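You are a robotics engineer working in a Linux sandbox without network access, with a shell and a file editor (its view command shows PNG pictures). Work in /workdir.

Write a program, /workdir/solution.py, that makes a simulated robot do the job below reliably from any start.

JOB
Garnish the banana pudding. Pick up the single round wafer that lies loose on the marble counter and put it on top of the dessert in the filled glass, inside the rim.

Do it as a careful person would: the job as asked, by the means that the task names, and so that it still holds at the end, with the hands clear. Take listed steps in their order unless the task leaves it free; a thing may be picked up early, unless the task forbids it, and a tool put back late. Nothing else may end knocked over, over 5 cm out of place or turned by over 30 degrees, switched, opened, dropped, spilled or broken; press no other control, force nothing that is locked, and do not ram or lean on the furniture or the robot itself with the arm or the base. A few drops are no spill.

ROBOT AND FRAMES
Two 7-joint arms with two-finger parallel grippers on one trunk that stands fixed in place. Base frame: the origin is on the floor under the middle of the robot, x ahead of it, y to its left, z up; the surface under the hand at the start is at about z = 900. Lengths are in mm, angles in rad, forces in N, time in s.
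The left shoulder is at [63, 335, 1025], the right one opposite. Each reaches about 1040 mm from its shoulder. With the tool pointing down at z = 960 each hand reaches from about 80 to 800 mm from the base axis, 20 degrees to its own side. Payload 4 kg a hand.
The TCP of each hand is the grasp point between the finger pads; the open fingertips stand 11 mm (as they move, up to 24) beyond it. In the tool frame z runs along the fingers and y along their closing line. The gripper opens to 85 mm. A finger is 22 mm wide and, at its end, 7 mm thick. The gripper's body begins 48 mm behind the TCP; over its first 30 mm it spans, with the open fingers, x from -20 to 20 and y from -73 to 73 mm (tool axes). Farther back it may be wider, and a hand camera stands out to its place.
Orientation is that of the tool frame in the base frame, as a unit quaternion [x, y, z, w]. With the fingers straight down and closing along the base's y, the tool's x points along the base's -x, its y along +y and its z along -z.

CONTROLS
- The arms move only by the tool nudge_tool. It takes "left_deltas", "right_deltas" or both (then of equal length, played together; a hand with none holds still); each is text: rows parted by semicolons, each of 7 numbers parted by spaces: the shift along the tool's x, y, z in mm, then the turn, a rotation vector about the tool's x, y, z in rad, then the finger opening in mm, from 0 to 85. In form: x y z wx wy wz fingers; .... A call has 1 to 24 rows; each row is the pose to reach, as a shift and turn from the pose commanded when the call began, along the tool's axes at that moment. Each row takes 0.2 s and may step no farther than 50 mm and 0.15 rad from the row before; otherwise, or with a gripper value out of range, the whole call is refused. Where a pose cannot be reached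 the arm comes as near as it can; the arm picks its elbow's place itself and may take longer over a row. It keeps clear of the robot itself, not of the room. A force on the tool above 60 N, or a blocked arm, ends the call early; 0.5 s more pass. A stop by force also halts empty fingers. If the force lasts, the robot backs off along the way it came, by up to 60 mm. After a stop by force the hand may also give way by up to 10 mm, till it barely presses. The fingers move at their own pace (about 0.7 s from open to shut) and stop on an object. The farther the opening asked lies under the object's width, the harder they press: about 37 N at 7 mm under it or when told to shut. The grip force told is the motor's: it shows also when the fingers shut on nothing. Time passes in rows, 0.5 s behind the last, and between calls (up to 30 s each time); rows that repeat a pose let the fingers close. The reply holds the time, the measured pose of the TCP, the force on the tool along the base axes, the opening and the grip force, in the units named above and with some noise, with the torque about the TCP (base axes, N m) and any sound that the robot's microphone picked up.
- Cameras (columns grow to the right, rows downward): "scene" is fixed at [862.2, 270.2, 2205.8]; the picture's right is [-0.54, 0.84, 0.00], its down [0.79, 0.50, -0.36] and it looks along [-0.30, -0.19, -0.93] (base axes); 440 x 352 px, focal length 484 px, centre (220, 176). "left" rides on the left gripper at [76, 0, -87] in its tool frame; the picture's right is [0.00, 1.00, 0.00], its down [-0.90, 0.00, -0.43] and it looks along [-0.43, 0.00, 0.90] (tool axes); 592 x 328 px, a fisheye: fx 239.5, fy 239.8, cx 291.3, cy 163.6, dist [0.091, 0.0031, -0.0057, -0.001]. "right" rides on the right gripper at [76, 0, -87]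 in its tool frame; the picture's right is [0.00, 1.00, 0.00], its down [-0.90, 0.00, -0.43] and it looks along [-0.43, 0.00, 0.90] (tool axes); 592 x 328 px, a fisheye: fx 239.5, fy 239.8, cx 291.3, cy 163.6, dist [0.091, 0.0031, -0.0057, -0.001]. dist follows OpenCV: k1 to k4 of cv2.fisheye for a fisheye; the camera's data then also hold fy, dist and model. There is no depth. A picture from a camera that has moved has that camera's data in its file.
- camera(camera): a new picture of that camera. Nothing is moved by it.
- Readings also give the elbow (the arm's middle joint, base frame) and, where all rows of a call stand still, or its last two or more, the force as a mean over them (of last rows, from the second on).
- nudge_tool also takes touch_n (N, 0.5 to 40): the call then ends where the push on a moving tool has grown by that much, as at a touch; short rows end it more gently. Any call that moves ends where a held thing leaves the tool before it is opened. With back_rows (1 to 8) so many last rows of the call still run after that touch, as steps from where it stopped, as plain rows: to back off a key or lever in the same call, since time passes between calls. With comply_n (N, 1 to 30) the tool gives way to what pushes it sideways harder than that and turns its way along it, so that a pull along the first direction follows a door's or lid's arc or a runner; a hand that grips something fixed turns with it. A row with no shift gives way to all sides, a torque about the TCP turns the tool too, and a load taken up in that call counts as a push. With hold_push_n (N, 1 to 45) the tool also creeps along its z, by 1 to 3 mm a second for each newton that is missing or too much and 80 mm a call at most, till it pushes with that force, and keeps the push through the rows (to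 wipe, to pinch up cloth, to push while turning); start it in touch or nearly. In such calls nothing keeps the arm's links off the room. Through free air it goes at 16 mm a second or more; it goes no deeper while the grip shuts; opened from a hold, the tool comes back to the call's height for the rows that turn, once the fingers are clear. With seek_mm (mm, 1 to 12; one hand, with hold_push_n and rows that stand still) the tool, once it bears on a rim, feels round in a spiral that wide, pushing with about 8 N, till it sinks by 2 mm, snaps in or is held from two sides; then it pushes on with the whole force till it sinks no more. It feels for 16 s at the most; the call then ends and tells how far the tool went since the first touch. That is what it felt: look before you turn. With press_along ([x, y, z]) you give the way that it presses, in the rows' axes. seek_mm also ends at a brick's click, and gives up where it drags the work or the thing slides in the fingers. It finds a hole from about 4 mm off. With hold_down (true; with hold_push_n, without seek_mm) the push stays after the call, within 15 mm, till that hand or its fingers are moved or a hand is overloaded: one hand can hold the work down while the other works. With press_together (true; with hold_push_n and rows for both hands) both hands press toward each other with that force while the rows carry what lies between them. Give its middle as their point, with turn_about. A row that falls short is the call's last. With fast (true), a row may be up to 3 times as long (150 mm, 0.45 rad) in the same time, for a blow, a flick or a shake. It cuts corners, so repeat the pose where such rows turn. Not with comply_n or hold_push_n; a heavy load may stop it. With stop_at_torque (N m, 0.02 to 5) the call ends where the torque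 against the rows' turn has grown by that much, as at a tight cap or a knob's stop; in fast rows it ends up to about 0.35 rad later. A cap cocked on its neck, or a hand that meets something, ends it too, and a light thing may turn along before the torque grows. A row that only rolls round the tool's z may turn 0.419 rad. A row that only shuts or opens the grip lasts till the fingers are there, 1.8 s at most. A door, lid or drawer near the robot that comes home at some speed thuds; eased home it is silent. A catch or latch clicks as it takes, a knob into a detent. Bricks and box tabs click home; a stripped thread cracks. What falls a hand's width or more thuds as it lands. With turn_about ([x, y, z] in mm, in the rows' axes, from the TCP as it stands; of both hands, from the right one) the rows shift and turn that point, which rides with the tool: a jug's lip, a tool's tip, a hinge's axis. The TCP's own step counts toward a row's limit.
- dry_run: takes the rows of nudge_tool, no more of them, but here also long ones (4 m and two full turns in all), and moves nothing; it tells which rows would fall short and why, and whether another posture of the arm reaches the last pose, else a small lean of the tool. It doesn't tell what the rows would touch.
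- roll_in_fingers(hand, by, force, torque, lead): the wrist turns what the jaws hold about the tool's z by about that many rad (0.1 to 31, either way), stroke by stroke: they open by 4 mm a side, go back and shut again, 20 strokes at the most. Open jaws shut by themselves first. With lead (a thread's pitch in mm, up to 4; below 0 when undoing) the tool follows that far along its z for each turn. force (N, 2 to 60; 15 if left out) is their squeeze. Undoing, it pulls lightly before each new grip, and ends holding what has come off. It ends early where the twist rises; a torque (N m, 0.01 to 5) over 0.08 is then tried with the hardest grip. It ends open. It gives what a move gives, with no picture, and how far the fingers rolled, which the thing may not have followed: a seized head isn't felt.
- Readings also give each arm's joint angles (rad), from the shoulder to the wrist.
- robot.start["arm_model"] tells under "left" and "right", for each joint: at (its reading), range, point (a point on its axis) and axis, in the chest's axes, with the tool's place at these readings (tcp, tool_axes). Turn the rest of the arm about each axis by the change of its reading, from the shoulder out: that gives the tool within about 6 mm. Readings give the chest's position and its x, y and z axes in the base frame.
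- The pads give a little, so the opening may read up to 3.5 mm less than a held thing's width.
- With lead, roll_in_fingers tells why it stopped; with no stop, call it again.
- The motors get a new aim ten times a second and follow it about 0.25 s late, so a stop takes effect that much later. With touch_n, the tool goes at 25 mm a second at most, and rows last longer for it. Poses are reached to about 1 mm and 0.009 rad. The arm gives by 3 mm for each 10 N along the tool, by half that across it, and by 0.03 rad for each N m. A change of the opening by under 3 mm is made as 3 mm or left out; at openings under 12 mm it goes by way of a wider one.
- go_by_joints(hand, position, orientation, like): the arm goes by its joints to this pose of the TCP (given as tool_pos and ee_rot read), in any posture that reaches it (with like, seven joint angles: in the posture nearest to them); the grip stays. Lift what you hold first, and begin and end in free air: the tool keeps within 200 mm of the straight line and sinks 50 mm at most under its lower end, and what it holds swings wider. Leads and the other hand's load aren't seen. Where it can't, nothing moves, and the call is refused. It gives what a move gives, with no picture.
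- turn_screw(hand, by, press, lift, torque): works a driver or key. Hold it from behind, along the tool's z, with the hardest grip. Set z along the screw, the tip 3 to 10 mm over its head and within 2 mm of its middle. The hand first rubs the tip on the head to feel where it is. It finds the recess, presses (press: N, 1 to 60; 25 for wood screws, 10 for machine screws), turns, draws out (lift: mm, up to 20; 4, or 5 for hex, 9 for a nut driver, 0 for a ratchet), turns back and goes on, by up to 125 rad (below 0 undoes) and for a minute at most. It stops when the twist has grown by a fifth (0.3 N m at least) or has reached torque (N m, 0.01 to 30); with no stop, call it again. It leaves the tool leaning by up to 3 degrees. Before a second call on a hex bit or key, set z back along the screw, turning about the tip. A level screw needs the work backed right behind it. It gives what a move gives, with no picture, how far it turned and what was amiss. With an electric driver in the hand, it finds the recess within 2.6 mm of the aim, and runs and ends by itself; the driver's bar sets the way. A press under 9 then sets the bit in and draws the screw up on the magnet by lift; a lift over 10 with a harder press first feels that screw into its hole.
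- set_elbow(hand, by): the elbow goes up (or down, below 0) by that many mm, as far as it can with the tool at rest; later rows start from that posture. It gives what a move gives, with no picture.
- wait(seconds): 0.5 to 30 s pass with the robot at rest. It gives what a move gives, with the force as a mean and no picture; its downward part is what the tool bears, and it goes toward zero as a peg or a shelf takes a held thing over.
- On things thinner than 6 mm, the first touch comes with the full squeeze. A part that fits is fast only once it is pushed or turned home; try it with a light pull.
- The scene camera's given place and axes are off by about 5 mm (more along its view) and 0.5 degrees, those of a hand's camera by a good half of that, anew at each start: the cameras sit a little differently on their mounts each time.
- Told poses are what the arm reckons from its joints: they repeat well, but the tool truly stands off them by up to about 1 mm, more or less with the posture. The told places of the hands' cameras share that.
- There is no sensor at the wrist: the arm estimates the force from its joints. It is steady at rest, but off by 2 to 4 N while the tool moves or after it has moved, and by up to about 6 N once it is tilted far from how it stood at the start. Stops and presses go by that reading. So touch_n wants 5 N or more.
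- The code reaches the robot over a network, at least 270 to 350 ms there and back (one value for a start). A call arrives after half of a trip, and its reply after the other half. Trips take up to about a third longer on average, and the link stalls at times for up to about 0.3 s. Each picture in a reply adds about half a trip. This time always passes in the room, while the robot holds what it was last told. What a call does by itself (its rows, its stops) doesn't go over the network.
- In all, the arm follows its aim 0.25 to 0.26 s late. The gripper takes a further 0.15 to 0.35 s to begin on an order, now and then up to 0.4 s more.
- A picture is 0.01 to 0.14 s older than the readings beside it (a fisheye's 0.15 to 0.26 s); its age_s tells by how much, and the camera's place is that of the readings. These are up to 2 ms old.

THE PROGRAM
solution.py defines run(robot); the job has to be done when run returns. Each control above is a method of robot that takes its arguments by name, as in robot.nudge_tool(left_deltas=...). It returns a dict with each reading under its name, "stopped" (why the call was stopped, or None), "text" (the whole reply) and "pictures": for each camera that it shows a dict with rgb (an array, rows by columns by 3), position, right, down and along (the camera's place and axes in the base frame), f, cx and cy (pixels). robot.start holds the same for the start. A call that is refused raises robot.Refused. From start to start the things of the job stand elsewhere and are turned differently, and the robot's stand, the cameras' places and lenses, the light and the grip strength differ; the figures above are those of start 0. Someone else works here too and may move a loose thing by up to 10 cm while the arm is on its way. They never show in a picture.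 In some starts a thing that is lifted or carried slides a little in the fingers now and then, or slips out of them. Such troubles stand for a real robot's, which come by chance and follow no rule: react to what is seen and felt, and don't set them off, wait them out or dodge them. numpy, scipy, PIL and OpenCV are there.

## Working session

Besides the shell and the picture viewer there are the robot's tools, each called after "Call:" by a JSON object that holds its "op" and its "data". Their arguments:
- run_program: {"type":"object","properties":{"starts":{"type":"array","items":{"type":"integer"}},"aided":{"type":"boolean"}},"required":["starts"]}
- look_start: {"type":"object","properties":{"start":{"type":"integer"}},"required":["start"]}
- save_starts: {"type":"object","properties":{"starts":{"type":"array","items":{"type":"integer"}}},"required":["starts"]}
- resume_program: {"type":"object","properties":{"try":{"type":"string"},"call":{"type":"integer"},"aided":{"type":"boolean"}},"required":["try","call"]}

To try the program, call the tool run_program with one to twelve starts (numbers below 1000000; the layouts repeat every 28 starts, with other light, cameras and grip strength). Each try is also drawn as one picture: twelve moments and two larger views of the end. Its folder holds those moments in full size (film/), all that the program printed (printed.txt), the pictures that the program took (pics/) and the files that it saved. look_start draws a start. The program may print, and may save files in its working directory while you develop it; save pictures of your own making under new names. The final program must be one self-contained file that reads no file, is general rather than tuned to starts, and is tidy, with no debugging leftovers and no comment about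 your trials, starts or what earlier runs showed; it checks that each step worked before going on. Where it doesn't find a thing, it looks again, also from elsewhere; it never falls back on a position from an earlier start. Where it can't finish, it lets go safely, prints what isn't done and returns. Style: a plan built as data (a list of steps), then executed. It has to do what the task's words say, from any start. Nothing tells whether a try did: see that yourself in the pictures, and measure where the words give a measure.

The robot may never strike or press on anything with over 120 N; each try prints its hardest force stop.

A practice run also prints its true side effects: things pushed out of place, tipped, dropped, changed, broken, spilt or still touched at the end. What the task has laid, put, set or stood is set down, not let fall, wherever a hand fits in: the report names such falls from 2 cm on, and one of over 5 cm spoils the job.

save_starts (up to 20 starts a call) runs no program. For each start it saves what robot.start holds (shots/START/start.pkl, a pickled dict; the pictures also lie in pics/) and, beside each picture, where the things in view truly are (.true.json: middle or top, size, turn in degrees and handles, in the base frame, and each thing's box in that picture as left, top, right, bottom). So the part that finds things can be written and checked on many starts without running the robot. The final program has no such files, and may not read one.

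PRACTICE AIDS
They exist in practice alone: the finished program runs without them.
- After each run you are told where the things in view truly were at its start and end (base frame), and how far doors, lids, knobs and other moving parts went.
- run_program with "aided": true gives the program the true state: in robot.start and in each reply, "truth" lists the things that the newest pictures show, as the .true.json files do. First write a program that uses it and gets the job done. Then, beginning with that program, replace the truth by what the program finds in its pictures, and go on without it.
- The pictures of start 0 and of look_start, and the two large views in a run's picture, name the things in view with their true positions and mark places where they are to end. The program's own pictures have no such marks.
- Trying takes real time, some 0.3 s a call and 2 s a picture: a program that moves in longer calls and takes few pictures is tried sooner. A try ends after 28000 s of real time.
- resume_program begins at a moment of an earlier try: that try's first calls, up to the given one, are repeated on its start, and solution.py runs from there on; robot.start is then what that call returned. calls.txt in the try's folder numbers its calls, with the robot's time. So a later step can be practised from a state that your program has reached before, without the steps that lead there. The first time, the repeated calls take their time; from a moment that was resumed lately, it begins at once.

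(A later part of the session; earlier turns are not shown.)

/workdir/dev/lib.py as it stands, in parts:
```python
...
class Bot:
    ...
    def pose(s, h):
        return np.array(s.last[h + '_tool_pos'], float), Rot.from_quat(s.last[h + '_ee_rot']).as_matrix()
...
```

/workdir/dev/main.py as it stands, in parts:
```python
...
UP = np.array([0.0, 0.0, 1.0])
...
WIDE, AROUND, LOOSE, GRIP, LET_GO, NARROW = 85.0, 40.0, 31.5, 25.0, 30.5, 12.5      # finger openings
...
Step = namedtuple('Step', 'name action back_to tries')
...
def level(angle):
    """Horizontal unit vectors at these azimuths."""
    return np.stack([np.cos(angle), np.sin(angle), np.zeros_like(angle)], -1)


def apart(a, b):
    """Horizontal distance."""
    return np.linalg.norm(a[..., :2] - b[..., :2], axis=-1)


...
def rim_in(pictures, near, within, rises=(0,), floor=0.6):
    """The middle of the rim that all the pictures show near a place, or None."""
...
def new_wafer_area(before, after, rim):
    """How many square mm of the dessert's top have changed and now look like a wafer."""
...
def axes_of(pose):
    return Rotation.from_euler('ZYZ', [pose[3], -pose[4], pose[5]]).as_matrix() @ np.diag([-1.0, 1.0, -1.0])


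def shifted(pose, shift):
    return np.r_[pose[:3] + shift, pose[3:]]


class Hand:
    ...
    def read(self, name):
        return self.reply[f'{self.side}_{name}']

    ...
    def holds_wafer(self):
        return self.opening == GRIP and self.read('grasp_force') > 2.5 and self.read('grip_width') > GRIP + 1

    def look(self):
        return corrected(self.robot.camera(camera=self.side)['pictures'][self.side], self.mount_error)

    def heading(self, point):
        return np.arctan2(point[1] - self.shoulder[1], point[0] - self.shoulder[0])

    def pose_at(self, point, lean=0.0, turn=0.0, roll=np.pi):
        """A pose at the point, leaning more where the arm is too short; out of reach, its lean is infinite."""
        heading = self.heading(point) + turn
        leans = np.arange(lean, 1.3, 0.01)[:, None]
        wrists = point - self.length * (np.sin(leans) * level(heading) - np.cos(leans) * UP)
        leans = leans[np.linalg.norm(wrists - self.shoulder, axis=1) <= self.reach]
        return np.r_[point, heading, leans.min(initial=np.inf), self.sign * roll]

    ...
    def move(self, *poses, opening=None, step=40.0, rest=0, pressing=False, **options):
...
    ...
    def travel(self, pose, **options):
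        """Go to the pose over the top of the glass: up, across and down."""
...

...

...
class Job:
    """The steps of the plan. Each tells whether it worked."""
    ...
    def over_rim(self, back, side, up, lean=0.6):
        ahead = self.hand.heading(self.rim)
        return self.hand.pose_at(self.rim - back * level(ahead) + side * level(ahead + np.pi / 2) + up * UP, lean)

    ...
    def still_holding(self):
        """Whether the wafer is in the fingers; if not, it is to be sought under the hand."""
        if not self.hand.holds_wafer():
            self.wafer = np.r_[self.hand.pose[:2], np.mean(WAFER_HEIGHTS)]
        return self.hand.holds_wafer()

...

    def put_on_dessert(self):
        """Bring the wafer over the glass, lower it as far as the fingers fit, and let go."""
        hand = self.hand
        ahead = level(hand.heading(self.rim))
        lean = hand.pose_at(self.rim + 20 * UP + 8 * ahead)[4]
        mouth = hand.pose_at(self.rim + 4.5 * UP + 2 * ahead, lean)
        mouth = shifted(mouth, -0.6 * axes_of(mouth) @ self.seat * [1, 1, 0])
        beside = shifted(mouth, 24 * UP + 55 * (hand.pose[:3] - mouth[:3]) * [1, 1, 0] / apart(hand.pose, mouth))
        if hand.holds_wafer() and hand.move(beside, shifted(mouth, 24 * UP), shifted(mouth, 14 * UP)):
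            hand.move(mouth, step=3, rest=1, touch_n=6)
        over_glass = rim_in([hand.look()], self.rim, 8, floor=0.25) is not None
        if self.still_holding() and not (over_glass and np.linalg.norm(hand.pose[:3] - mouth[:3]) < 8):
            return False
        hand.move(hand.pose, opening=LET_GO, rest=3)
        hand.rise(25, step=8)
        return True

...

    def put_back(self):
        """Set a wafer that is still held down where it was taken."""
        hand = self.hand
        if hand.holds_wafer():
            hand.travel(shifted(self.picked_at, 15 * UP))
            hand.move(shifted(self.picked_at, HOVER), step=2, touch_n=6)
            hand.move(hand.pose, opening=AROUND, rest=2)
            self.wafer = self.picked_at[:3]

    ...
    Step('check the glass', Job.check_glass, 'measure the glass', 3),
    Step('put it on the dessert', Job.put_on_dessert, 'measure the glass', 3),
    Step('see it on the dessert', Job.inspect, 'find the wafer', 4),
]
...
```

```bash
cd /workdir; sed -n 300,432p dev/main.py
```

```text
        return pose

    def reaches(self, pose):
        wrist = pose[:3] - self.length * axes_of(pose)[:, 2]
        return self.fold < np.linalg.norm(wrist - self.shoulder) < self.reach + 1

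    def raised(self, pose, height):
        """The pose, lifted to that height if it lies under it, and leaning more if the arm is too short there."""
        pose = shifted(pose, max(height - pose[2], 0) * UP)
        if self.reaches(pose):
            return pose
        leaning = self.pose_at(pose[:3], pose[4])
        return np.r_[leaning[:5], pose[3] + pose[5] - leaning[3]]

    def move(self, *poses, opening=None, step=40.0, rest=0, pressing=False, **options):
        """Go through the poses in straight lines; False where the move ended early or is out of reach."""
        if not np.isfinite(poses).all():
            return False
        self.opening = opening or self.opening
        path = [self.pose]
        for pose in poses:
            start, change = path[-1], pose - path[-1]
            turn = abs(change[3] + change[5]) + abs(change[4]) + abs(change[3]) * max(start[4], pose[4])
            count = int(np.ceil(max(np.linalg.norm(change[:3]) / step, turn / 0.13, 1)))
            path += [start + change * k / count for k in range(1, count + 1)]
        path = path[0 if self.halted else 1:] + path[-1:] * rest
        return all(self.play(path[i:i + 24], pressing, options) for i in range(0, len(path), 24))

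    def play(self, path, pressing, options):
        rows = []
        for pose in path:
            axes = axes_of(pose)
            tcp = pose[:3] - TIP * axes[:, 2]
            row = *(self.axes.T @ (tcp - self.tcp)), *Rotation.from_matrix(self.axes.T @ axes).as_rotvec(), self.opening
            rows.append(' '.join(f'{value:.4f}' for value in row))
        self.reply = self.robot.nudge_tool(**{f'{self.side}_deltas': '; '.join(rows)}, **options)
        real_tcp, real_axes = self.measured()
        fell_short = 'out of reach' in self.reply['text'] or np.linalg.norm(real_tcp - tcp) > 12
        self.halted = bool(self.reply['stopped']) or fell_short
        if self.halted:
            tip = real_tcp + TIP * real_axes[:, 2]
            nearest = min([self.pose] + path, key=lambda pose: np.linalg.norm(pose[:3] - tip)
                          + 100 * Rotation.from_matrix(real_axes.T @ axes_of(pose)).magnitude())
            self.tcp, self.axes, self.pose = real_tcp, real_axes, np.r_[tip, nearest[3:]]
            return False
        gain = 0.0 if pressing else 0.4             # in free air the readings keep the reckoning from drifting
        twist = Rotation.from_matrix(axes.T @ real_axes).as_rotvec()
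        self.tcp = tcp + gain * (real_tcp - tcp)
        self.axes = axes @ Rotation.from_rotvec(gain * twist).as_matrix()
        self.pose = path[-1]
        return True

    def travel(self, pose, **options):
        """Go to the pose over the top of the glass: up, across and down."""
        return self.move(self.raised(self.pose, TRAVEL_HEIGHT), self.raised(pose, TRAVEL_HEIGHT), pose, **options)

    def rise(self, by, **options):
        return self.move(self.raised(self.pose, self.pose[2] + by), **options)

    def park(self):
        return self.travel(self.pose_at(np.array([300.0, self.sign * 400.0, 1200.0]), roll=1.5))


# ---------------------------------------------------------------- the job

class Job:
    """The steps of the plan. Each tells whether it worked."""

    def __init__(self, robot):
        self.robot = robot
        self.hands = [Hand(robot, side) for side in ('left', 'right')]
        self.hand = None
        self.scene = None           # the scene before anything was touched
        self.glasses = []           # places where the filled glass may stand
        self.rim = None             # middle of its rim
        self.dessert = None         # picture into the glass without the garnish
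        self.wafer = None           # where the wafer was last seen
        self.grasp = None           # how to take it
        self.ground = None          # pose with the fingertips on the ground beside it
        self.failed_turns = []      # headings in which the fingers got no hold of it
        self.picked_at = None       # pose in which it left the ground
        self.seat = np.zeros(3)     # where it sits between the fingertips, in tool axes

    def attempt(self, action):
        try:
            return action(self)
        except self.robot.Refused as refusal:
            print(f'The robot refused a call: {refusal}')
            return False

    def scene_picture(self):
        return self.robot.camera(camera='scene')['pictures']['scene']

    def clears_glass(self, pose, margin=4.5):
        if not np.isfinite(pose[4]):
            return False
        points = pose[:3] + HAND_POINTS @ axes_of(pose).T
        depth = self.rim[2] - points[:, 2]
        return not np.any((depth > -8) & (apart(points, self.rim) < np.interp(depth, *GLASS_OUTLINE) + margin))

    def over_rim(self, back, side, up, lean=0.6):
        ahead = self.hand.heading(self.rim)
        return self.hand.pose_at(self.rim - back * level(ahead) + side * level(ahead + np.pi / 2) + up * UP, lean)

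    def look_round(self):
        """Clear the scene camera's view, find the glass, and choose the arm that has to lean least."""
        if not all([hand.park() for hand in self.hands]):
            return False
        self.scene = self.scene_picture()
        self.glasses = glasses_in_scene(self.scene)
        if not self.glasses:
            return False
        self.rim = self.glasses[0]
        self.wafer = next(iter(wafers_in_scene(self.scene, self.scene)), None)

        def strain(hand):
            at_wafer = 0 if self.wafer is None else hand.pose_at(self.wafer + 45 * UP)[4]
            return hand.pose_at(self.rim)[4] + 5 * at_wafer

        self.hand = min(self.hands, key=strain)
        return True

    def places_to_search(self):
        """Where the wafer may be, how far round that to search, and how clearly it has to show there."""
        if self.wafer is not None:
            yield self.wafer, 170, 0.68
        self.hand.park()
        for place in wafers_in_scene(self.scene_picture(), self.scene):
            yield place, 40, 0.5
        for back, side in product((100, 260, 420), (0, 170, -170)):
            yield np.r_[self.rim[:2] + [-back, side], np.mean(WAFER_HEIGHTS)], 125, 0.65

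    def find_wafer(self):
```

```bash
cd /workdir; cut -c1-200 runs/024_start1/out.txt | head -150
```

```text
  go t3.9 [300.2, 400.1, 1224.0] w85.1 g0.0 Fz-1 q4 1.40 q7 1.60  
  go t8.1 [300.1, -400.2, 1224.0] w85.1 g0.0 Fz-0 q4 1.41 q7 1.59  
  pic 0 scene g [865. -77. 980.] w ([426.0, -108.0, 904.0], -12.0, 0)
look round True cpu0.1 wafer [430.0, -108.0, 915.5] rim [860.0, -74.0, 1040.0] pose [300.0, -400.0, 1200.0, -0.27, 0.0, -1.5]
  go t11.9 [429.8, -107.6, 1098.8] w85.1 g0.1 Fz0 q4 1.35 q7 -0.01  
  pic 1 right g [865. -77. 980.] w ([426.0, -108.0, 904.0], -12.0, 0)
spot the wafer True cpu0.1 wafer [427.8, -107.1, 903.6] rim [860.0, -74.0, 1040.0] pose [430.0, -108.0, 1075.0, 0.55, 0.0, -3.14]
  go t14.3 [427.1, -107.1, 1014.7] w85.1 g0.1 Fz-1 q4 1.57 q7 -0.02  
  pic 2 right g [865. -77. 980.] w ([426.0, -108.0, 904.0], -12.0, 0)
  go t17.7 [360.1, -72.0, 958.8] w85.1 g0.1 Fz-1 q4 1.80 q7 -1.18  
  pic 3 right g [865. -77. 980.] w ([426.0, -108.0, 904.0], -12.0, 0)
  go t21.0 [427.3, -107.2, 959.7] w85.1 g0.1 Fz-1 q4 1.69 q7 -0.05  
  pic 4 right g [865. -77. 980.] w ([426.0, -108.0, 904.0], -12.0, 0)
  go t24.3 [428.3, -184.0, 959.4] w85.1 g0.0 Fz-1 q4 1.79 q7 1.09  
  pic 5 right g [865. -77. 980.] w ([426.0, -108.0, 904.0], -12.0, 0)
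  go t29.1 [414.6, -115.3, 964.6] w85.1 g0.1 Fz-0 q4 2.41 q7 0.16  
  pic 6 right g [865. -77. 980.] w ([426.0, -108.0, 904.0], -12.0, 0)
calibrate the hand camera True cpu0.2 wafer [425.1, -108.1, 901.8] rim [860.0, -74.0, 1040.0] pose [427.8, -107.11, 946.0, 0.56, 0.7, -3.14]
  go t33.9 [780.8, -99.9, 1169.5] w85.1 g0.1 Fz-1 q4 0.56 q7 -0.09  
  pic 7 right g [865. -77. 980.] w ([426.0, -108.0, 904.0], -12.0, 0)
  go t36.1 [775.9, -47.9, 1116.4] w85.1 g0.0 Fz-1 q4 0.72 q7 -0.13  
  pic 8 right g [865. -77. 980.] w ([426.0, -108.0, 904.0], -12.0, 0)
  go t38.4 [808.3, -150.9, 1115.2] w85.1 g0.2 Fz-0 q4 0.72 q7 -0.14  
  pic 9 right g [865. -77. 980.] w ([426.0, -108.0, 904.0], -12.0, 0)
  go t40.6 [792.1, -99.4, 1116.3] w85.1 g0.0 Fz-1 q4 0.73 q7 -0.14  
  pic 10 right g [865. -77. 980.] w ([426.0, -108.0, 904.0], -12.0, 0)
measure the glass True cpu0.7 wafer [425.1, -108.1, 901.8] rim [863.5, -76.5, 1040.0] pose [804.9, -95.42, 1096.0, 0.31, 0.6, -3.14]
RIM err [-1.5, 0.5, 0.0]
  go t45.0 [425.0, -108.2, 1099.7] w85.1 g0.1 Fz0 q4 1.35 q7 -0.14  
  pic 11 right g [865. -77. 980.] w ([426.0, -108.0, 904.0], -12.0, 0)
find the wafer True cpu0.1 wafer [424.8, -108.1, 901.3] rim [863.5, -76.5, 1040.0] pose [425.15, -108.06, 1075.0, 0.56, 0.0, -3.14]
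  go t48.2 [359.4, -148.2, 955.6] w85.1 g0.0 Fz-0 q4 1.93 q7 -0.15  
  pic 12 right g [865. -77. 980.] w ([426.0, -108.0, 904.0], -12.0, 0)
aim at the wafer True cpu0.2 wafer [425.2, -108.2, 902.4] rim [863.5, -76.5, 1040.0] pose [359.61, -148.3, 931.33, 0.56, 0.0, -3.14]
get room for the fingers True cpu0.0 wafer [425.2, -108.2, 902.4] rim [863.5, -76.5, 1040.0] pose [359.61, -148.3, 931.33, 0.56, 0.0, -3.14]
AIM cost 0.0 lead 0 lean 0.00 err [-0.8, -0.2, -1.6] rel 39 tilt 0 at [-439.0, -31.0, 904.0]
  go t52.4 [425.3, -107.3, 960.4] w40.5 g0.1 Fz-1 q4 1.68 q7 -1.54  
  pic 13 right g [865. -77. 980.] w ([426.0, -108.0, 904.0], -12.0, 0)
  go t58.2 [425.0, -108.4, 922.4] w40.1 g0.1 Fz-0 q4 1.75 q7 -1.55 stopped in row 23 (right hand): the force on the tool changed by as much as was  
  go t59.7 [424.9, -108.3, 925.1] w40.5 g0.1 Fz-1 q4 1.76 q7 -1.54  
surround the wafer True cpu0.0 wafer [425.2, -108.2, 902.4] rim [863.5, -76.5, 1040.0] pose [424.89, -108.4, 901.2, -0.89, 0.0, -3.14]
  go t61.1 [424.9, -108.3, 925.1] w31.2 g0.1 Fz-1 q4 1.76 q7 -1.54  
  go t62.7 [433.3, -101.5, 925.1] w31.2 g0.1 Fz0 q4 1.72 q7 -1.55  
  go t64.3 [432.8, -101.6, 923.2] w31.5 g0.0 Fz6 q4 1.72 q7 -1.55  
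  go t66.3 [433.2, -101.3, 925.2] w26.0 g2.7 Fz9 q4 1.72 q7 -1.55  
  go t67.8 [432.4, -101.7, 924.8] w40.5 g0.0 Fz0 q4 1.72 q7 -1.55  
  go t69.4 [433.5, -101.1, 935.0] w40.5 g0.0 Fz-0 q4 1.70 q7 -1.55  
  go t70.6 [432.8, -102.5, 954.9] w40.5 g0.1 Fz0 q4 1.67 q7 -1.54  
pick the wafer up False cpu0.0 wafer [425.2, -108.2, 902.4] rim [863.5, -76.5, 1040.0] pose [433.08, -101.83, 930.4, -0.89, 0.0, -3.14]
  go t75.8 [360.3, -149.1, 956.7] w85.1 g0.1 Fz-1 q4 1.93 q7 -0.09  
  pic 14 right g [865. -77. 980.] w ([434.0, -101.0, 904.0], -11.0, 0)
aim at the wafer True cpu0.2 wafer [432.8, -100.9, 901.2] rim [863.5, -76.5, 1040.0] pose [360.0, -148.4, 932.44, 0.56, 0.0, -3.14]
get room for the fingers True cpu0.0 wafer [432.8, -100.9, 901.2] rim [863.5, -76.5, 1040.0] pose [360.0, -148.4, 932.44, 0.56, 0.0, -3.14]
AIM cost 0.5 lead 0 lean 0.00 err [-1.2, 0.1, -2.8] rel 93 tilt 0 at [-431.0, -24.0, 904.0]
  go t78.8 [433.2, -99.9, 960.9] w39.5 g0.1 Fz-0 q4 1.64 q7 0.53  
  pic 15 right g [865. -77. 980.] w ([434.0, -101.0, 904.0], -11.0, 0)
  go t84.5 [432.4, -101.5, 922.4] w39.5 g0.1 Fz0 q4 1.71 q7 0.51 stopped in row 22 (right hand): the force on the tool changed by as much as was  
  go t86.0 [432.3, -100.6, 925.0] w39.5 g0.1 Fz-0 q4 1.71 q7 0.50  
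surround the wafer True cpu0.0 wafer [432.8, -100.9, 901.2] rim [863.5, -76.5, 1040.0] pose [432.33, -101.49, 901.2, 1.33, 0.0, -3.14]
  go t87.4 [432.4, -100.7, 925.1] w31.5 g0.0 Fz-1 q4 1.71 q7 0.50  
  go t89.0 [442.9, -103.8, 925.2] w31.5 g0.1 Fz0 q4 1.68 q7 0.52  
  go t90.6 [442.5, -103.5, 923.4] w31.9 g0.8 Fz6 q4 1.70 q7 0.52  
  go t92.7 [443.2, -102.6, 925.4] w26.0 g2.0 Fz9 q4 1.70 q7 0.52  
  go t94.1 [442.2, -103.7, 925.5] w40.5 g0.0 Fz-0 q4 1.69 q7 0.52  
  go t95.7 [442.8, -104.2, 935.1] w40.5 g0.0 Fz-0 q4 1.68 q7 0.53  
  go t96.9 [442.7, -103.9, 955.1] w40.5 g0.0 Fz-0 q4 1.64 q7 0.55  
pick the wafer up False cpu0.0 wafer [432.8, -100.9, 901.2] rim [863.5, -76.5, 1040.0] pose [442.52, -104.04, 930.4, 1.33, 0.0, -3.14]
  go t100.9 [367.8, -141.7, 954.9] w84.7 g0.1 Fz-0 q4 1.90 q7 -0.13  
  pic 16 right g [865. -77. 980.] w ([444.0, -103.0, 904.0], -15.0, 0)
aim at the wafer True cpu0.2 wafer [443.2, -102.5, 901.3] rim [863.5, -76.5, 1040.0] pose [367.79, -141.36, 931.18, 0.56, 0.0, -3.14]
get room for the fingers True cpu0.0 wafer [443.2, -102.5, 901.3] rim [863.5, -76.5, 1040.0] pose [367.79, -141.36, 931.18, 0.56, 0.0, -3.14]
AIM cost 0.6 lead 0 lean 0.00 err [-0.8, 0.5, -2.7] rel 5 tilt 0 at [-421.0, -26.0, 904.0]
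  go t104.3 [442.8, -102.1, 960.6] w40.1 g0.0 Fz-0 q4 1.63 q7 -0.97  
  pic 17 right g [865. -77. 980.] w ([444.0, -103.0, 904.0], -15.0, 0)
  go t110.1 [443.8, -102.8, 922.4] w40.1 g0.1 Fz0 q4 1.69 q7 -0.99 stopped in row 22 (right hand): the force on the tool changed by as much as was  
  go t111.5 [443.6, -102.4, 925.5] w40.1 g0.1 Fz-1 q4 1.70 q7 -1.00  
surround the wafer True cpu0.0 wafer [443.2, -102.5, 901.3] rim [863.5, -76.5, 1040.0] pose [443.71, -102.78, 901.2, -0.35, 0.0, -3.14]
  go t112.9 [443.5, -102.4, 925.4] w31.9 g0.2 Fz-1 q4 1.70 q7 -1.00  
  go t114.5 [447.1, -92.6, 924.9] w31.9 g0.2 Fz-0 q4 1.66 q7 -1.01  
  go t116.2 [447.2, -93.0, 923.3] w31.9 g0.5 Fz5 q4 1.66 q7 -1.01  
  go t118.2 [447.5, -92.8, 923.7] w27.2 g8.7 Fz6 q4 1.66 q7 -1.00  
  go t120.0 [447.4, -93.2, 934.3] w27.2 g8.6 Fz0 q4 1.65 q7 -1.00  
pick the wafer up True cpu0.0 wafer [443.2, -102.5, 901.3] rim [863.5, -76.5, 1040.0] pose [447.29, -92.91, 910.4, -0.35, 0.0, -3.14]
  go t125.0 [757.1, -85.5, 957.2] w27.2 g8.4 Fz0 q4 1.12 q7 -0.19  
  go t126.7 [757.5, -85.8, 956.0] w34.4 g0.0 Fz-0 q4 1.12 q7 -0.19  
  go t127.8 [757.5, -86.1, 981.2] w34.4 g0.0 Fz-0 q4 1.08 q7 -0.17  
  go t130.4 [707.0, -103.7, 1023.8] w84.7 g0.0 Fz-0 q4 0.35 q7 -0.04  
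  pic 18 right g [865. -77. 980.] w ([768.0, -83.0, 924.0], 24.0, 0)
  go t135.2 [714.0, -82.4, 945.7] w12.3 g0.1 Fz-1 q4 1.71 q7 -1.62  
  go t138.8 [782.3, -84.2, 945.2] w12.3 g0.1 Fz-0 q4 1.47 q7 -1.45  
  go t139.8 [752.3, -84.1, 950.4] w12.3 g0.0 Fz-0 q4 1.57 q7 -1.54  
DROP at [-95, -6, 935]
carry it to the glass False cpu0.0 wafer [770.9, -83.0, 915.5] rim [863.5, -76.5, 1040.0] pose [770.88, -83.0, 935.5, 0.0, 0.9, -3.14]
  go t143.7 [762.3, -85.8, 1096.9] w85.1 g0.1 Fz-1 q4 0.38 q7 -0.07  
  pic 19 right g [865. -77. 980.] w ([806.0, -83.0, 924.0], 26.0, 0)
find the wafer True cpu0.1 wafer [804.7, -82.4, 925.5] rim [863.5, -76.5, 1040.0] pose [770.88, -83.0, 1075.0, 0.34, 0.39, -3.14]
  go t146.7 [718.6, -106.1, 979.2] w85.1 g0.0 Fz0 q4 0.39 q7 -0.07  
  pic 20 right g [865. -77. 980.] w ([806.0, -83.0, 924.0], 26.0, 0)
aim at the wafer True cpu0.2 wafer [804.9, -82.8, 922.5] rim [863.5, -76.5, 1040.0] pose [721.03, -105.76, 955.52, 0.33, 0.08, -3.14]
get room for the fingers True cpu0.0 wafer [804.9, -82.8, 922.5] rim [863.5, -76.5, 1040.0] pose [721.03, -105.76, 955.52, 0.33, 0.08, -3.14]
AIM cost 0.9 lead 1 lean 0.70 err [-1.1, 0.2, -1.5] rel 32 tilt 0 at [-59.0, -6.0, 924.0]
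  go t151.9 [769.2, -78.8, 965.4] w40.5 g0.1 Fz-0 q4 1.22 q7 -1.05  
  pic 21 right g [865. -77. 980.] w ([806.0, -83.0, 924.0], 26.0, 0)
  go t156.3 [768.8, -78.7, 943.6] w40.5 g0.2 Fz1 q4 1.25 q7 -1.10 stopped in row 16 (right hand): the force on the tool changed by as much as was  
  go t159.0 [798.3, -81.6, 946.4] w40.5 g0.0 Fz-0 q4 1.12 q7 -1.00  
surround the wafer True cpu0.0 wafer [804.9, -82.8, 922.5] rim [863.5, -76.5, 1040.0] pose [814.13, -83.26, 928.13, -0.1, 0.7, -3.14]
  go t160.4 [799.2, -81.4, 946.4] w31.2 g0.0 Fz0 q4 1.11 q7 -0.99  
  go t162.0 [799.1, -81.6, 944.7] w31.2 g0.0 Fz3 q4 1.13 q7 -1.01  
  go t164.1 [799.0, -81.4, 944.9] w27.6 g9.1 Fz3 q4 1.13 q7 -1.01  
  go t167.5 [768.4, -78.7, 956.1] w27.6 g9.1 Fz0 q4 1.24 q7 -1.06  
pick the wafer up True cpu0.2 wafer [804.9, -82.8, 922.5] rim [863.5, -76.5, 1040.0] pose [784.29, -80.24, 937.33, -0.1, 0.7, -3.14]
  go t171.6 [757.9, -69.0, 956.4] w27.6 g9.0 Fz-1 q4 1.08 q7 -0.25  
  go t173.3 [758.0, -68.9, 956.4] w33.6 g0.0 Fz-1 q4 1.08 q7 -0.25  
  go t174.4 [757.7, -68.9, 981.0] w33.6 g0.1 Fz-0 q4 1.03 q7 -0.22  
  go t177.1 [708.7, -86.9, 1023.7] w84.7 g0.2 Fz-1 q4 0.39 q7 -0.07  
  pic 22 right g [865. -77. 980.] w ([759.0, -71.0, 924.0], 53.0, 0)
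  go t182.0 [705.1, -71.4, 945.5] w12.7 g0.1 Fz-0 q4 1.72 q7 -1.89  
  go t186.0 [781.5, -70.7, 945.3] w12.7 g0.0 Fz2 q4 1.45 q7 -1.53  
  go t187.2 [752.0, -70.4, 949.9] w12.7 g0.0 Fz-0 q4 1.55 q7 -1.62  
DROP at [-95, 12, 935]
carry it to the glass False cpu0.0 wafer [770.8, -71.0, 915.5] rim [863.5, -76.5, 1040.0] pose [770.77, -71.0, 935.5, 0.0, 0.9, -3.14]
  go t191.2 [762.1, -74.2, 1096.7] w84.7 g0.1 Fz-1 q4 0.38 q7 -0.08  
  pic 23 right g [865. -77. 980.] w ([806.0, -70.0, 924.0], 49.0, 0)
find the wafer True cpu0.1 wafer [804.7, -69.1, 926.6] rim [863.5, -76.5, 1040.0] pose [770.77, -71.0, 1075.0, 0.36, 0.4, -3.14]
  go t194.4 [723.2, -88.5, 979.9] w84.7 g0.0 Fz-0 q4 0.37 q7 -0.07  
  pic 24 right g [865. -77. 980.] w ([806.0, -70.0, 924.0], 49.0, 0)
aim at the wafer True cpu0.2 wafer [805.1, -69.5, 925.2] rim [863.5, -76.5, 1040.0] pose [725.05, -87.84, 956.58, 0.36, 0.11, -3.14]
get room for the fingers True cpu0.0 wafer [805.1, -69.5, 925.2] rim [863.5, -76.5, 1040.0] pose [725.05, -87.84, 956.58, 0.36, 0.11, -3.14]
AIM cost 1.4 lead 1 lean 0.70 err [-0.9, 0.5, 1.2] rel 69 tilt 0 at [-59.0, 7.0, 924.0]
  go t200.0 [770.7, -57.6, 968.3] w39.5 g0.1 Fz-1 q4 0.98 q7 -1.27  
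  pic 25 right g [865. -77. 980.] w ([806.0, -70.0, 924.0], 49.0, 0)
  go t204.7 [771.0, -57.5, 943.9] w40.1 g0.2 Fz1 q4 1.02 q7 -1.32 stopped in row 17 (right hand): the force on the tool changed by as much as was  
  go t207.3 [799.9, -67.1, 946.6] w39.5 g0.0 Fz0 q4 0.90 q7 -1.24  
surround the wafer True cpu0.0 wafer [805.1, -69.5, 925.2] rim [863.5, -76.5, 1040.0] pose [813.83, -72.88, 928.38, -0.34, 0.7, -3.14]
  go t208.7 [799.1, -67.3, 946.8] w31.5 g0.1 Fz0 q4 0.91 q7 -1.24  
  go t210.3 [799.2, -67.2, 944.6] w31.5 g0.0 Fz4 q4 0.91 q7 -1.23  
  go t214.3 [799.7, -68.0, 944.9] w27.9 g16.9 Fz3 q4 0.91 q7 -1.24  
  go t217.7 [771.3, -58.1, 956.1] w27.9 g7.9 Fz-1 q4 0.99 q7 -1.28  
pick the wafer up True cpu0.0 wafer [805.1, -69.5, 925.2] rim [863.5, -76.5, 1040.0] pose [785.59, -62.75, 937.58, -0.34, 0.7, -3.14]
  go t221.5 [644.3, -78.7, 968.3] w27.6 g6.6 Fz-1 q4 1.11 q7 -0.26  
carry it to the glass True cpu0.0 wafer [805.1, -69.5, 925.2] rim [863.5, -76.5, 1040.0] pose [648.5, -76.5, 945.0, 0.42, 0.2, -3.14]
  pic 26 scene g [865. -77. 980.] w ([642.0, -80.0, 946.0], 96.0, 28)
check the glass True cpu0.0 wafer [805.1, -69.5, 925.2] rim [863.5, -76.5, 1040.0] pose [648.5, -76.5, 945.0, 0.42, 0.2, -3.14]
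  go t223.6 [723.9, -79.0, 1028.5] w25.3 g0.1 Fz-1 q4 0.95 q7 -0.24 stopped in row 4 (right hand): the held thing left the tool; the commanded pose  
  pic 27 right g [865. -77. 980.] w ([713.0, -105.0, 924.0], 23.0, 160)
  go t225.9 [723.9, -78.9, 1028.8] w31.2 g0.1 Fz-0 q4 0.95 q7 -0.24  
  go t227.5 [724.1, -79.1, 1053.8] w31.2 g0.1 Fz-0 q4 0.89 q7 -0.22  
put it on the dessert True cpu0.0 wafer [732.9, -75.6, 915.5] rim [863.5, -76.5, 1040.0] pose [732.89, -75.64, 1031.5, 0.36, 0.42, -3.14]
MOUTH 0.16 [0.0, -2.0, 0.0]
  go t229.9 [794.1, -99.3, 1109.8] w84.7 g0.0 Fz0 q4 0.73 q7 -0.17  
```

```bash
cd /workdir; for d in runs/0{1[0-9],2[0-9]}_start*; do [ -f $d/out.txt ] || continue; a=$(grep -m1 "^AIM" $d/out.txt | cut -c1-110); p=$(grep -m3 "^pick the wafer" $d/out.txt | awk '{print $5}' | tr '\n' ' '); echo "$(basename $d) $p $a"; done
```

```text
011_start11  
011_start6  
012_start11  
013_start6  
014_start0  
014_start3  
014_start6  
015_start1  
015_start11  
015_start13  
015_start16  
015_start23  
015_start6  
016_start0 True  AIM err [0.8, 0.9, -0.7] rel 40 tilt 0 lean 0.00 roll 3.1 at [-333.0, 120.0, 904.0]
016_start10 True True  AIM err [1.0, -0.0, -2.2] rel 39 tilt 0 lean 0.00 roll -3.1 at [-287.0, -85.0, 904.0]
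016_start13 True  AIM err [-1.1, -0.1, -1.8] rel 39 tilt 0 lean 0.00 roll 3.1 at [-243.0, 132.0, 904.0]
016_start24 True  AIM err [0.4, -0.2, -2.3] rel 39 tilt 0 lean 0.00 roll -3.1 at [-463.0, -58.0, 904.0]
016_start4 True  AIM err [-0.0, 0.6, -2.0] rel 40 tilt 0 lean 0.00 roll -3.1 at [-287.0, 2.0, 904.0]
016_start8 True  AIM err [-0.1, -1.0, -2.7] rel 38 tilt 0 lean 0.00 roll -3.1 at [-375.0, 315.0, 904.0]
017_start11 True True  AIM err [1.4, -0.8, -3.0] rel 36 tilt 0 lean 0.00 roll 3.1 at [-468.0, 200.0, 904.0]
017_start12 True True  AIM err [0.1, 0.6, -2.8] rel 41 tilt 0 lean 0.00 roll -3.1 at [-289.0, 263.0, 904.0]
017_start14 True True  AIM err [-1.7, -0.2, -0.9] rel 40 tilt 0 lean 0.00 roll 3.1 at [-366.0, 11.0, 904.0]
017_start16 True True  AIM err [0.7, -0.4, -3.0] rel 38 tilt 0 lean 0.00 roll -3.1 at [-427.0, -151.0, 904.0]
017_start18 True  AIM err [-0.7, 0.1, -2.6] rel 39 tilt 0 lean 0.00 roll -3.1 at [-302.0, -121.0, 904.0]
017_start2 True  AIM err [-0.7, -0.4, -2.2] rel 36 tilt 0 lean 0.00 roll -3.1 at [-276.0, 133.0, 904.0]
017_start3 True  AIM err [-1.6, 0.0, -3.0] rel 40 tilt 0 lean 0.00 roll -3.1 at [-379.0, -20.0, 904.0]
017_start5 True  AIM err [0.1, -1.6, -2.7] rel 46 tilt 0 lean 0.00 roll -3.1 at [-295.0, 88.0, 904.0]
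017_start7 True  AIM err [0.1, -1.7, -0.7] rel 40 tilt 0 lean 0.00 roll 3.1 at [-293.0, 64.0, 904.0]
017_start9 False True  AIM err [-0.4, -0.8, -2.2] rel 42 tilt 0 lean 0.00 roll 3.1 at [-255.0, 255.0, 904.0]
019_start11 True False False  AIM err [1.3, -0.9, -3.0] rel 37 tilt 0 lean 0.00 roll 3.1 at [-468.0, 200.0, 904.0]
019_start15 True True  AIM err [1.4, 1.3, -2.5] rel 37 tilt 0 lean 0.00 roll -3.1 at [-342.0, -5.0, 904.0]
019_start19 True False False  AIM err [-1.2, -0.5, -1.1] rel 39 tilt 0 lean 0.00 roll 3.1 at [-363.0, -101.0, 904.0]
019_start20 True  AIM err [-0.0, 0.3, -2.2] rel 39 tilt 0 lean 0.00 roll -3.1 at [-376.0, 231.0, 904.0]
020_start11 True  AIM err [1.4, -0.7, -2.7] rel 35 tilt 0 at [-468.0, 200.0, 904.0]
020_start19 True True  AIM err [-1.1, -0.5, -1.6] rel 39 tilt 0 at [-363.0, -101.0, 904.0]
020_start20 True True True  AIM err [0.1, 0.2, -2.1] rel 38 tilt 0 at [-376.0, 231.0, 904.0]
020_start21 True  AIM err [-0.9, 0.4, -0.1] rel 39 tilt 0 at [-434.0, 61.0, 904.0]
021_start22  
021_start25  
021_start3  
022_start11 True True True  AIM lean 0.00 err [1.2, -1.0, -2.8] rel 34 tilt 0 at [-468.0, 200.0, 904.0]
022_start19 True  AIM lean 0.00 err [-1.3, -0.5, -1.4] rel 39 tilt 0 at [-363.0, -101.0, 904.0]
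022_start21 True True True  AIM lean 0.00 err [-0.9, 0.4, -0.2] rel 39 tilt 0 at [-434.0, 61.0, 904.0]
022_start26  
022_start27 True True  AIM lean 0.00 err [-0.6, -0.1, -1.0] rel 39 tilt 0 at [-276.0, 64.0, 904.0]
023_start1 True True  AIM lean 0.00 err [-0.6, -0.1, -1.6] rel 38 tilt 0 at [-439.0, -31.0, 904.0]
023_start17 True True False  AIM lean 0.00 err [-0.6, 0.3, -1.6] rel 40 tilt 0 at [-304.0, 214.0, 904.0]
023_start19 True False False  AIM lean 0.00 err [-1.2, -0.6, -1.3] rel 39 tilt 0 at [-363.0, -101.0, 904.0]
023_start26 True  AIM lean 0.00 err [1.2, 0.4, -1.2] rel 39 tilt 0 at [-444.0, 169.0, 904.0]
024_start1 False False True  AIM cost 0.0 lead 0 lean 0.00 err [-0.8, -0.2, -1.6] rel 39 tilt 0 at [-439.0, -31.0, 904.0]
024_start17 True True True  AIM cost 0.0 lead 0 lean 0.00 err [-0.6, 0.2, -1.7] rel 37 tilt 0 at [-304.0, 214.0, 904.0]
024_start19 True False False  AIM cost 0.0 lead 0 lean 0.00 err [-1.2, -0.6, -1.1] rel 37 tilt 0 at [-363.0, -101.0, 904.0]
024_start26 True True True  AIM cost 0.0 lead 0 lean 0.00 err [1.5, 0.4, -0.5] rel 40 tilt 0 at [-444.0, 169.0, 904.0]
```

```bash
cd /workdir; cp dev/main.py dev/main_v2.py; python - <<'EOF'
s = open('dev/main.py').read()
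old = s[s.index("    def put_on_dessert(self):"):s.index("    def put_back(self):")]
new = '''    def bring_over_glass(self):
        """Bring the wafer over the glass and lower it as far as the fingers fit."""
        hand = self.hand
        ahead = level(hand.heading(self.rim))
        lean = hand.pose_at(self.rim + 20 * UP + 8 * ahead)[4]
        mouth = hand.pose_at(self.rim + 4.5 * UP + 2 * ahead, lean)
        self.mouth = mouth = shifted(mouth, -0.6 * axes_of(mouth) @ self.seat * [1, 1, 0])
        beside = shifted(mouth, 24 * UP + 55 * (hand.pose[:3] - mouth[:3]) * [1, 1, 0] / apart(hand.pose, mouth))
        if hand.holds_wafer() and hand.move(beside, shifted(mouth, 24 * UP), shifted(mouth, 14 * UP)):
            hand.move(mouth, step=3, rest=1, touch_n=6)
        return self.still_holding() or apart(hand.pose, self.rim) < 45

    def let_go(self):
        """Open the fingers, once the rim is seen round them, and draw them out."""
        hand = self.hand
        if hand.holds_wafer():
            in_place = np.linalg.norm(hand.pose[:3] - self.mouth[:3]) < 8
            if not in_place or rim_in([hand.look()], self.rim, 8, floor=0.25) is None:
                return False
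            hand.move(hand.pose, opening=LET_GO, rest=3)
        hand.rise(25, step=8)
        return True

    def inspect(self):
        """Check that a new wafer lies in the glass."""
        if not self.hand.travel(self.over_rim(60, 0, 50), opening=WIDE, rest=2):
            return False
        return new_wafer_area(self.dessert, self.hand.look(), self.rim) > 210

'''
s = s.replace(old, new)
s = s.replace("""    Step('put it on the dessert', Job.put_on_dessert, 'measure the glass', 3),
""", """    Step('bring it over the glass', Job.bring_over_glass, 'find the wafer', 4),
    Step('put it on the dessert', Job.let_go, 'measure the glass', 3),
""")
s = s.replace("""        self.seat = np.zeros(3)     # where it sits between the fingertips, in tool axes
""", """        self.seat = np.zeros(3)     # where it sits between the fingertips, in tool axes
        self.mouth = None           # pose in which to let it go
""")
open('dev/main.py', 'w').write(s)
EOF
python -c "import sys; sys.path.insert(0,'dev'); import main; print('ok')"; cat dev/main.py dev/wrap.py > solution.py
```

```text
ok
```

Call:
{"op": "run_program", "data": {"starts": [112,141,170,199,228,257,286,315,344,373,402,431]}}

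```text
start 112: the program ran to its end; ended at 116 s after 59 calls; force stops 0; side effects: none; picture: runs/025_start112/film.png
truly, at the start (base frame, mm): vanilla wafer middle [432.0, 143.0, 904.0], turned -116.0 degrees; glass of banana pudding middle [765.0, 23.0, 980.0], turned -92.0 degrees; banana slice middle [685.0, -148.0, 937.0], turned 74.0 degrees; banana slice middle [697.0, -119.0, 934.0], turned -38.0 degrees; vanilla wafer middle [738.0, 35.0, 1003.0], turned -102.0 degrees
truly, at the end (base frame, mm): vanilla wafer middle [751.0, 36.0, 1018.0], turned -141.0 degrees; glass of banana pudding middle [765.0, 23.0, 980.0], turned -92.0 degrees; measuring jug middle [375.0, 690.0, 972.0], turned -80.0 degrees; kitchen scale tare button middle [498.0, 599.0, 919.0], slid to -0.0 (shut 0.0, open 2.0); stand mixer beater middle [670.0, -560.0, 1031.0], turned to 0.0 degrees (shut 0.0, open 180.0)
truly, parts that move: kitchen scale tare button slides from 0 (shut) to 2 (open) mm: -0 at the start, -0 to -0 on the way, -0 at the end; stand mixer beater turns from 0 (shut) to 180 (open) degrees: 0 at the start, 0 to 0 on the way, 0 at the end; top utensil unit drawer slides from 0 (shut) to 475 (open) mm: 0 at the start, 0 to 0 on the way, 0 at the end
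Could not carry it to the glass; going back to: find the wafer.
Done: the wafer lies on the dessert, inside the rim.

start 141: the program ran to its end; ended at 89 s after 43 calls; force stops 0; side effects: none; picture: runs/025_start141/film.png
truly, at the start (base frame, mm): vanilla wafer middle [426.0, -108.0, 904.0], turned -12.0 degrees; glass of banana pudding middle [865.0, -77.0, 980.0], turned -92.0 degrees
truly, at the end (base frame, mm): vanilla wafer middle [878.0, -84.0, 1011.0], turned -35.0 degrees; glass of banana pudding middle [865.0, -77.0, 980.0], turned -92.0 degrees; measuring jug middle [475.0, 590.0, 972.0], turned -80.0 degrees; kitchen scale tare button middle [598.0, 499.0, 919.0], slid to -0.0 (shut 0.0, open 2.0)
truly, parts that move: kitchen scale tare button slides from 0 (shut) to 2 (open) mm: -0 at the start, -0 to -0 on the way, -0 at the end; left dish cupboard door turns from 0 (shut) to 108 (open) degrees: 0 at the start, 0 to 0 on the way, 0 at the end
Done: the wafer lies on the dessert, inside the rim.

start 170: the program ran to its end; ended at 87 s after 45 calls; force stops 0; side effects: none; picture: runs/025_start170/film.png
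truly, at the start (base frame, mm): vanilla wafer middle [539.0, 106.0, 904.0], turned 4.0 degrees; glass of banana pudding middle [815.0, -27.0, 980.0], turned -92.0 degrees
truly, at the end (base frame, mm): vanilla wafer middle [810.0, -10.0, 1017.0], turned 51.0 degrees; glass of banana pudding middle [815.0, -27.0, 980.0], turned -92.0 degrees; measuring jug middle [425.0, 640.0, 972.0], turned -80.0 degrees; kitchen scale tare button middle [548.0, 549.0, 919.0], slid to -0.0 (shut 0.0, open 2.0)
truly, parts that move: kitchen scale tare button slides from 0 (shut) to 2 (open) mm: -0 at the start, -0 to -0 on the way, -0 at the end; top utensil unit drawer slides from 0 (shut) to 475 (open) mm: 0 at the start, 0 to 0 on the way, 0 at the end
Done: the wafer lies on the dessert, inside the rim.

start 199: the program ran to its end; ended at 86 s after 45 calls; force stops 0; side effects: none; picture: runs/025_start199/film.png
truly, at the start (base frame, mm): vanilla wafer middle [486.0, -97.0, 904.0], turned 4.0 degrees; glass of banana pudding middle [865.0, -77.0, 980.0], turned -92.0 degrees
truly, at the end (base frame, mm): vanilla wafer middle [861.0, -59.0, 1016.0], turned 102.0 degrees; glass of banana pudding middle [865.0, -77.0, 980.0], turned -92.0 degrees; measuring jug middle [475.0, 590.0, 972.0], turned -80.0 degrees; kitchen scale tare button middle [598.0, 499.0, 919.0], slid to -0.0 (shut 0.0, open 2.0)
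truly, parts that move: kitchen scale tare button slides from 0 (shut) to 2 (open) mm: -0 at the start, -0 to -0 on the way, -0 at the end; left dish cupboard door turns from 0 (shut) to 108 (open) degrees: 0 at the start, 0 to 0 on the way, 0 at the end
Done: the wafer lies on the dessert, inside the rim.

start 228: the program ran to its end; ended at 82 s after 42 calls; force stops 0; side effects: none; picture: runs/025_start228/film.png
truly, at the start (base frame, mm): vanilla wafer middle [528.0, -75.0, 904.0], turned 110.0 degrees; glass of banana pudding middle [815.0, -77.0, 980.0], turned -92.0 degrees
truly, at the end (base frame, mm): vanilla wafer middle [802.0, -63.0, 1018.0], turned 46.0 degrees; glass of banana pudding middle [815.0, -77.0, 980.0], turned -92.0 degrees; measuring jug middle [425.0, 590.0, 972.0], turned -80.0 degrees; kitchen scale tare button middle [548.0, 499.0, 919.0], slid to -0.0 (shut 0.0, open 2.0)
truly, parts that move: kitchen scale tare button slides from 0 (shut) to 2 (open) mm: -0 at the start, -0 to -0 on the way, -0 at the end
Done: the wafer lies on the dessert, inside the rim.

start 257: the program ran to its end; ended at 114 s after 58 calls; force stops 0; side effects: none; picture: runs/025_start257/film.png
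truly, at the start (base frame, mm): vanilla wafer middle [570.0, 11.0, 904.0], turned 115.0 degrees; glass of banana pudding middle [865.0, -77.0, 980.0], turned -92.0 degrees
truly, at the end (base frame, mm): vanilla wafer middle [853.0, -74.0, 1020.0], turned 33.0 degrees; glass of banana pudding middle [865.0, -77.0, 980.0], turned -92.0 degrees; measuring jug middle [475.0, 590.0, 972.0], turned -80.0 degrees; kitchen scale tare button middle [598.0, 499.0, 919.0], slid to -0.0 (shut 0.0, open 2.0)
truly, parts that move: kitchen scale tare button slides from 0 (shut) to 2 (open) mm: -0 at the start, -0 to -0 on the way, -0 at the end; top utensil unit drawer slides from 0 (shut) to 475 (open) mm: 0 at the start, 0 to 0 on the way, 0 at the end
Could not carry it to the glass; going back to: find the wafer.
Done: the wafer lies on the dessert, inside the rim.

start 286: the program ran to its end; ended at 110 s after 58 calls; force stops 0; side effects: none; picture: runs/025_start286/film.png
truly, at the start (base frame, mm): vanilla wafer middle [497.0, 230.0, 904.0], turned -134.0 degrees; glass of banana pudding middle [865.0, -27.0, 980.0], turned -92.0 degrees
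truly, at the end (base frame, mm): vanilla wafer middle [862.0, -27.0, 1018.0], turned -102.0 degrees; glass of banana pudding middle [865.0, -27.0, 980.0], turned -92.0 degrees
truly, parts that move: kitchen scale tare button slides from 0 (shut) to 2 (open) mm: -0 at the start, -0 to -0 on the way, -0 at the end; top utensil unit drawer slides from 0 (shut) to 475 (open) mm: 0 at the start, 0 to 0 on the way, 0 at the end; second utensil unit drawer slides from 0 (shut) to 475 (open) mm: 0 at the start, 0 to 0 on the way, 0 at the end
Could not carry it to the glass; going back to: find the wafer.
Done: the wafer lies on the dessert, inside the rim.

start 315: the program ran to its end; ended at 128 s after 67 calls; force stops 0; side effects: none; picture: runs/025_start315/film.png
truly, at the start (base frame, mm): vanilla wafer middle [522.0, 87.0, 904.0], turned -139.0 degrees; glass of banana pudding middle [815.0, 23.0, 980.0], turned -92.0 degrees
truly, at the end (base frame, mm): vanilla wafer middle [809.0, 18.0, 1015.0], turned 150.0 degrees; glass of banana pudding middle [816.0, 21.0, 980.0], turned -88.0 degrees
truly, parts that move: kitchen scale tare button slides from 0 (shut) to 2 (open) mm: -0 at the start, -0 to -0 on the way, -0 at the end
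Could not see it on the dessert; going back to: find the wafer.
Done: the wafer lies on the dessert, inside the rim.

start 344: the program ran to its end; ended at 93 s after 46 calls; force stops 0; side effects: none; picture: runs/025_start344/film.png
truly, at the start (base frame, mm): vanilla wafer middle [390.0, 238.0, 904.0], turned -92.0 degrees; glass of banana pudding middle [765.0, -77.0, 980.0], turned -92.0 degrees
truly, at the end (base frame, mm): vanilla wafer middle [757.0, -77.0, 1020.0], turned -149.0 degrees; glass of banana pudding middle [765.0, -77.0, 980.0], turned -92.0 degrees; measuring jug middle [375.0, 590.0, 972.0], turned -80.0 degrees; kitchen scale tare button middle [498.0, 499.0, 919.0], slid to -0.0 (shut 0.0, open 2.0); kitchen scale middle [580.0, 560.0, 909.0], turned -86.0 degrees
truly, parts that move: kitchen scale tare button slides from 0 (shut) to 2 (open) mm: -0 at the start, -0 to -0 on the way, -0 at the end; top utensil unit drawer slides from 0 (shut) to 475 (open) mm: 0 at the start, 0 to 0 on the way, 0 at the end; second utensil unit drawer slides from 0 (shut) to 475 (open) mm: 0 at the start, 0 to 0 on the way, 0 at the end
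Done: the wafer lies on the dessert, inside the rim.

start 373: the program ran to its end; ended at 88 s after 45 calls; force stops 0; side effects: none; picture: runs/025_start373/film.png
truly, at the start (base frame, mm): vanilla wafer middle [510.0, 178.0, 904.0], turned -121.0 degrees; glass of banana pudding middle [765.0, -77.0, 980.0], turned -92.0 degrees
truly, at the end (base frame, mm): vanilla wafer middle [757.0, -79.0, 1018.0], turned -111.0 degrees; glass of banana pudding middle [765.0, -77.0, 980.0], turned -92.0 degrees; measuring jug middle [375.0, 590.0, 972.0], turned -80.0 degrees; kitchen scale tare button middle [498.0, 499.0, 919.0], slid to -0.0 (shut 0.0, open 2.0); kitchen scale middle [580.0, 560.0, 909.0], turned -86.0 degrees
truly, parts that move: kitchen scale tare button slides from 0 (shut) to 2 (open) mm: -0 at the start, -0 to -0 on the way, -0 at the end; top utensil unit drawer slides from 0 (shut) to 475 (open) mm: 0 at the start, 0 to 0 on the way, 0 at the end; second utensil unit drawer slides from 0 (shut) to 475 (open) mm: 0 at the start, 0 to 0 on the way, 0 at the end
Done: the wafer lies on the dessert, inside the rim.

start 402: the program ran to its end; ended at 86 s after 45 calls; force stops 0; side effects: none; picture: runs/025_start402/film.png
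truly, at the start (base frame, mm): vanilla wafer middle [528.0, -162.0, 904.0], turned 31.0 degrees; glass of banana pudding middle [815.0, -77.0, 980.0], turned -92.0 degrees
truly, at the end (base frame, mm): vanilla wafer middle [811.0, -59.0, 1016.0], turned 80.0 degrees; glass of banana pudding middle [815.0, -77.0, 980.0], turned -92.0 degrees; measuring jug middle [425.0, 590.0, 972.0], turned -80.0 degrees; kitchen scale tare button middle [548.0, 499.0, 919.0], slid to -0.0 (shut 0.0, open 2.0)
truly, parts that move: kitchen scale tare button slides from 0 (shut) to 2 (open) mm: -0 at the start, -0 to -0 on the way, -0 at the end
Done: the wafer lies on the dessert, inside the rim.

start 431: the program ran to its end; ended at 85 s after 46 calls; force stops 0; side effects: none; picture: runs/025_start431/film.png
truly, at the start (base frame, mm): vanilla wafer middle [397.0, 223.0, 904.0], turned -6.0 degrees; glass of banana pudding middle [865.0, 23.0, 980.0], turned -92.0 degrees
truly, at the end (base frame, mm): vanilla wafer middle [857.0, 24.0, 1017.0], turned -8.0 degrees; glass of banana pudding middle [865.0, 23.0, 980.0], turned -92.0 degrees; measuring jug middle [475.0, 690.0, 972.0], turned -80.0 degrees
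truly, parts that move: kitchen scale tare button slides from 0 (shut) to 2 (open) mm: -0 at the start, -0 to -0 on the way, -0 at the end; top utensil unit drawer slides from 0 (shut) to 475 (open) mm: 0 at the start, 0 to 0 on the way, 0 at the end; left dish cupboard door turns from 0 (shut) to 108 (open) degrees: 0 at the start, 0 to 0 on the way, 0 at the end
Done: the wafer lies on the dessert, inside the rim.
```

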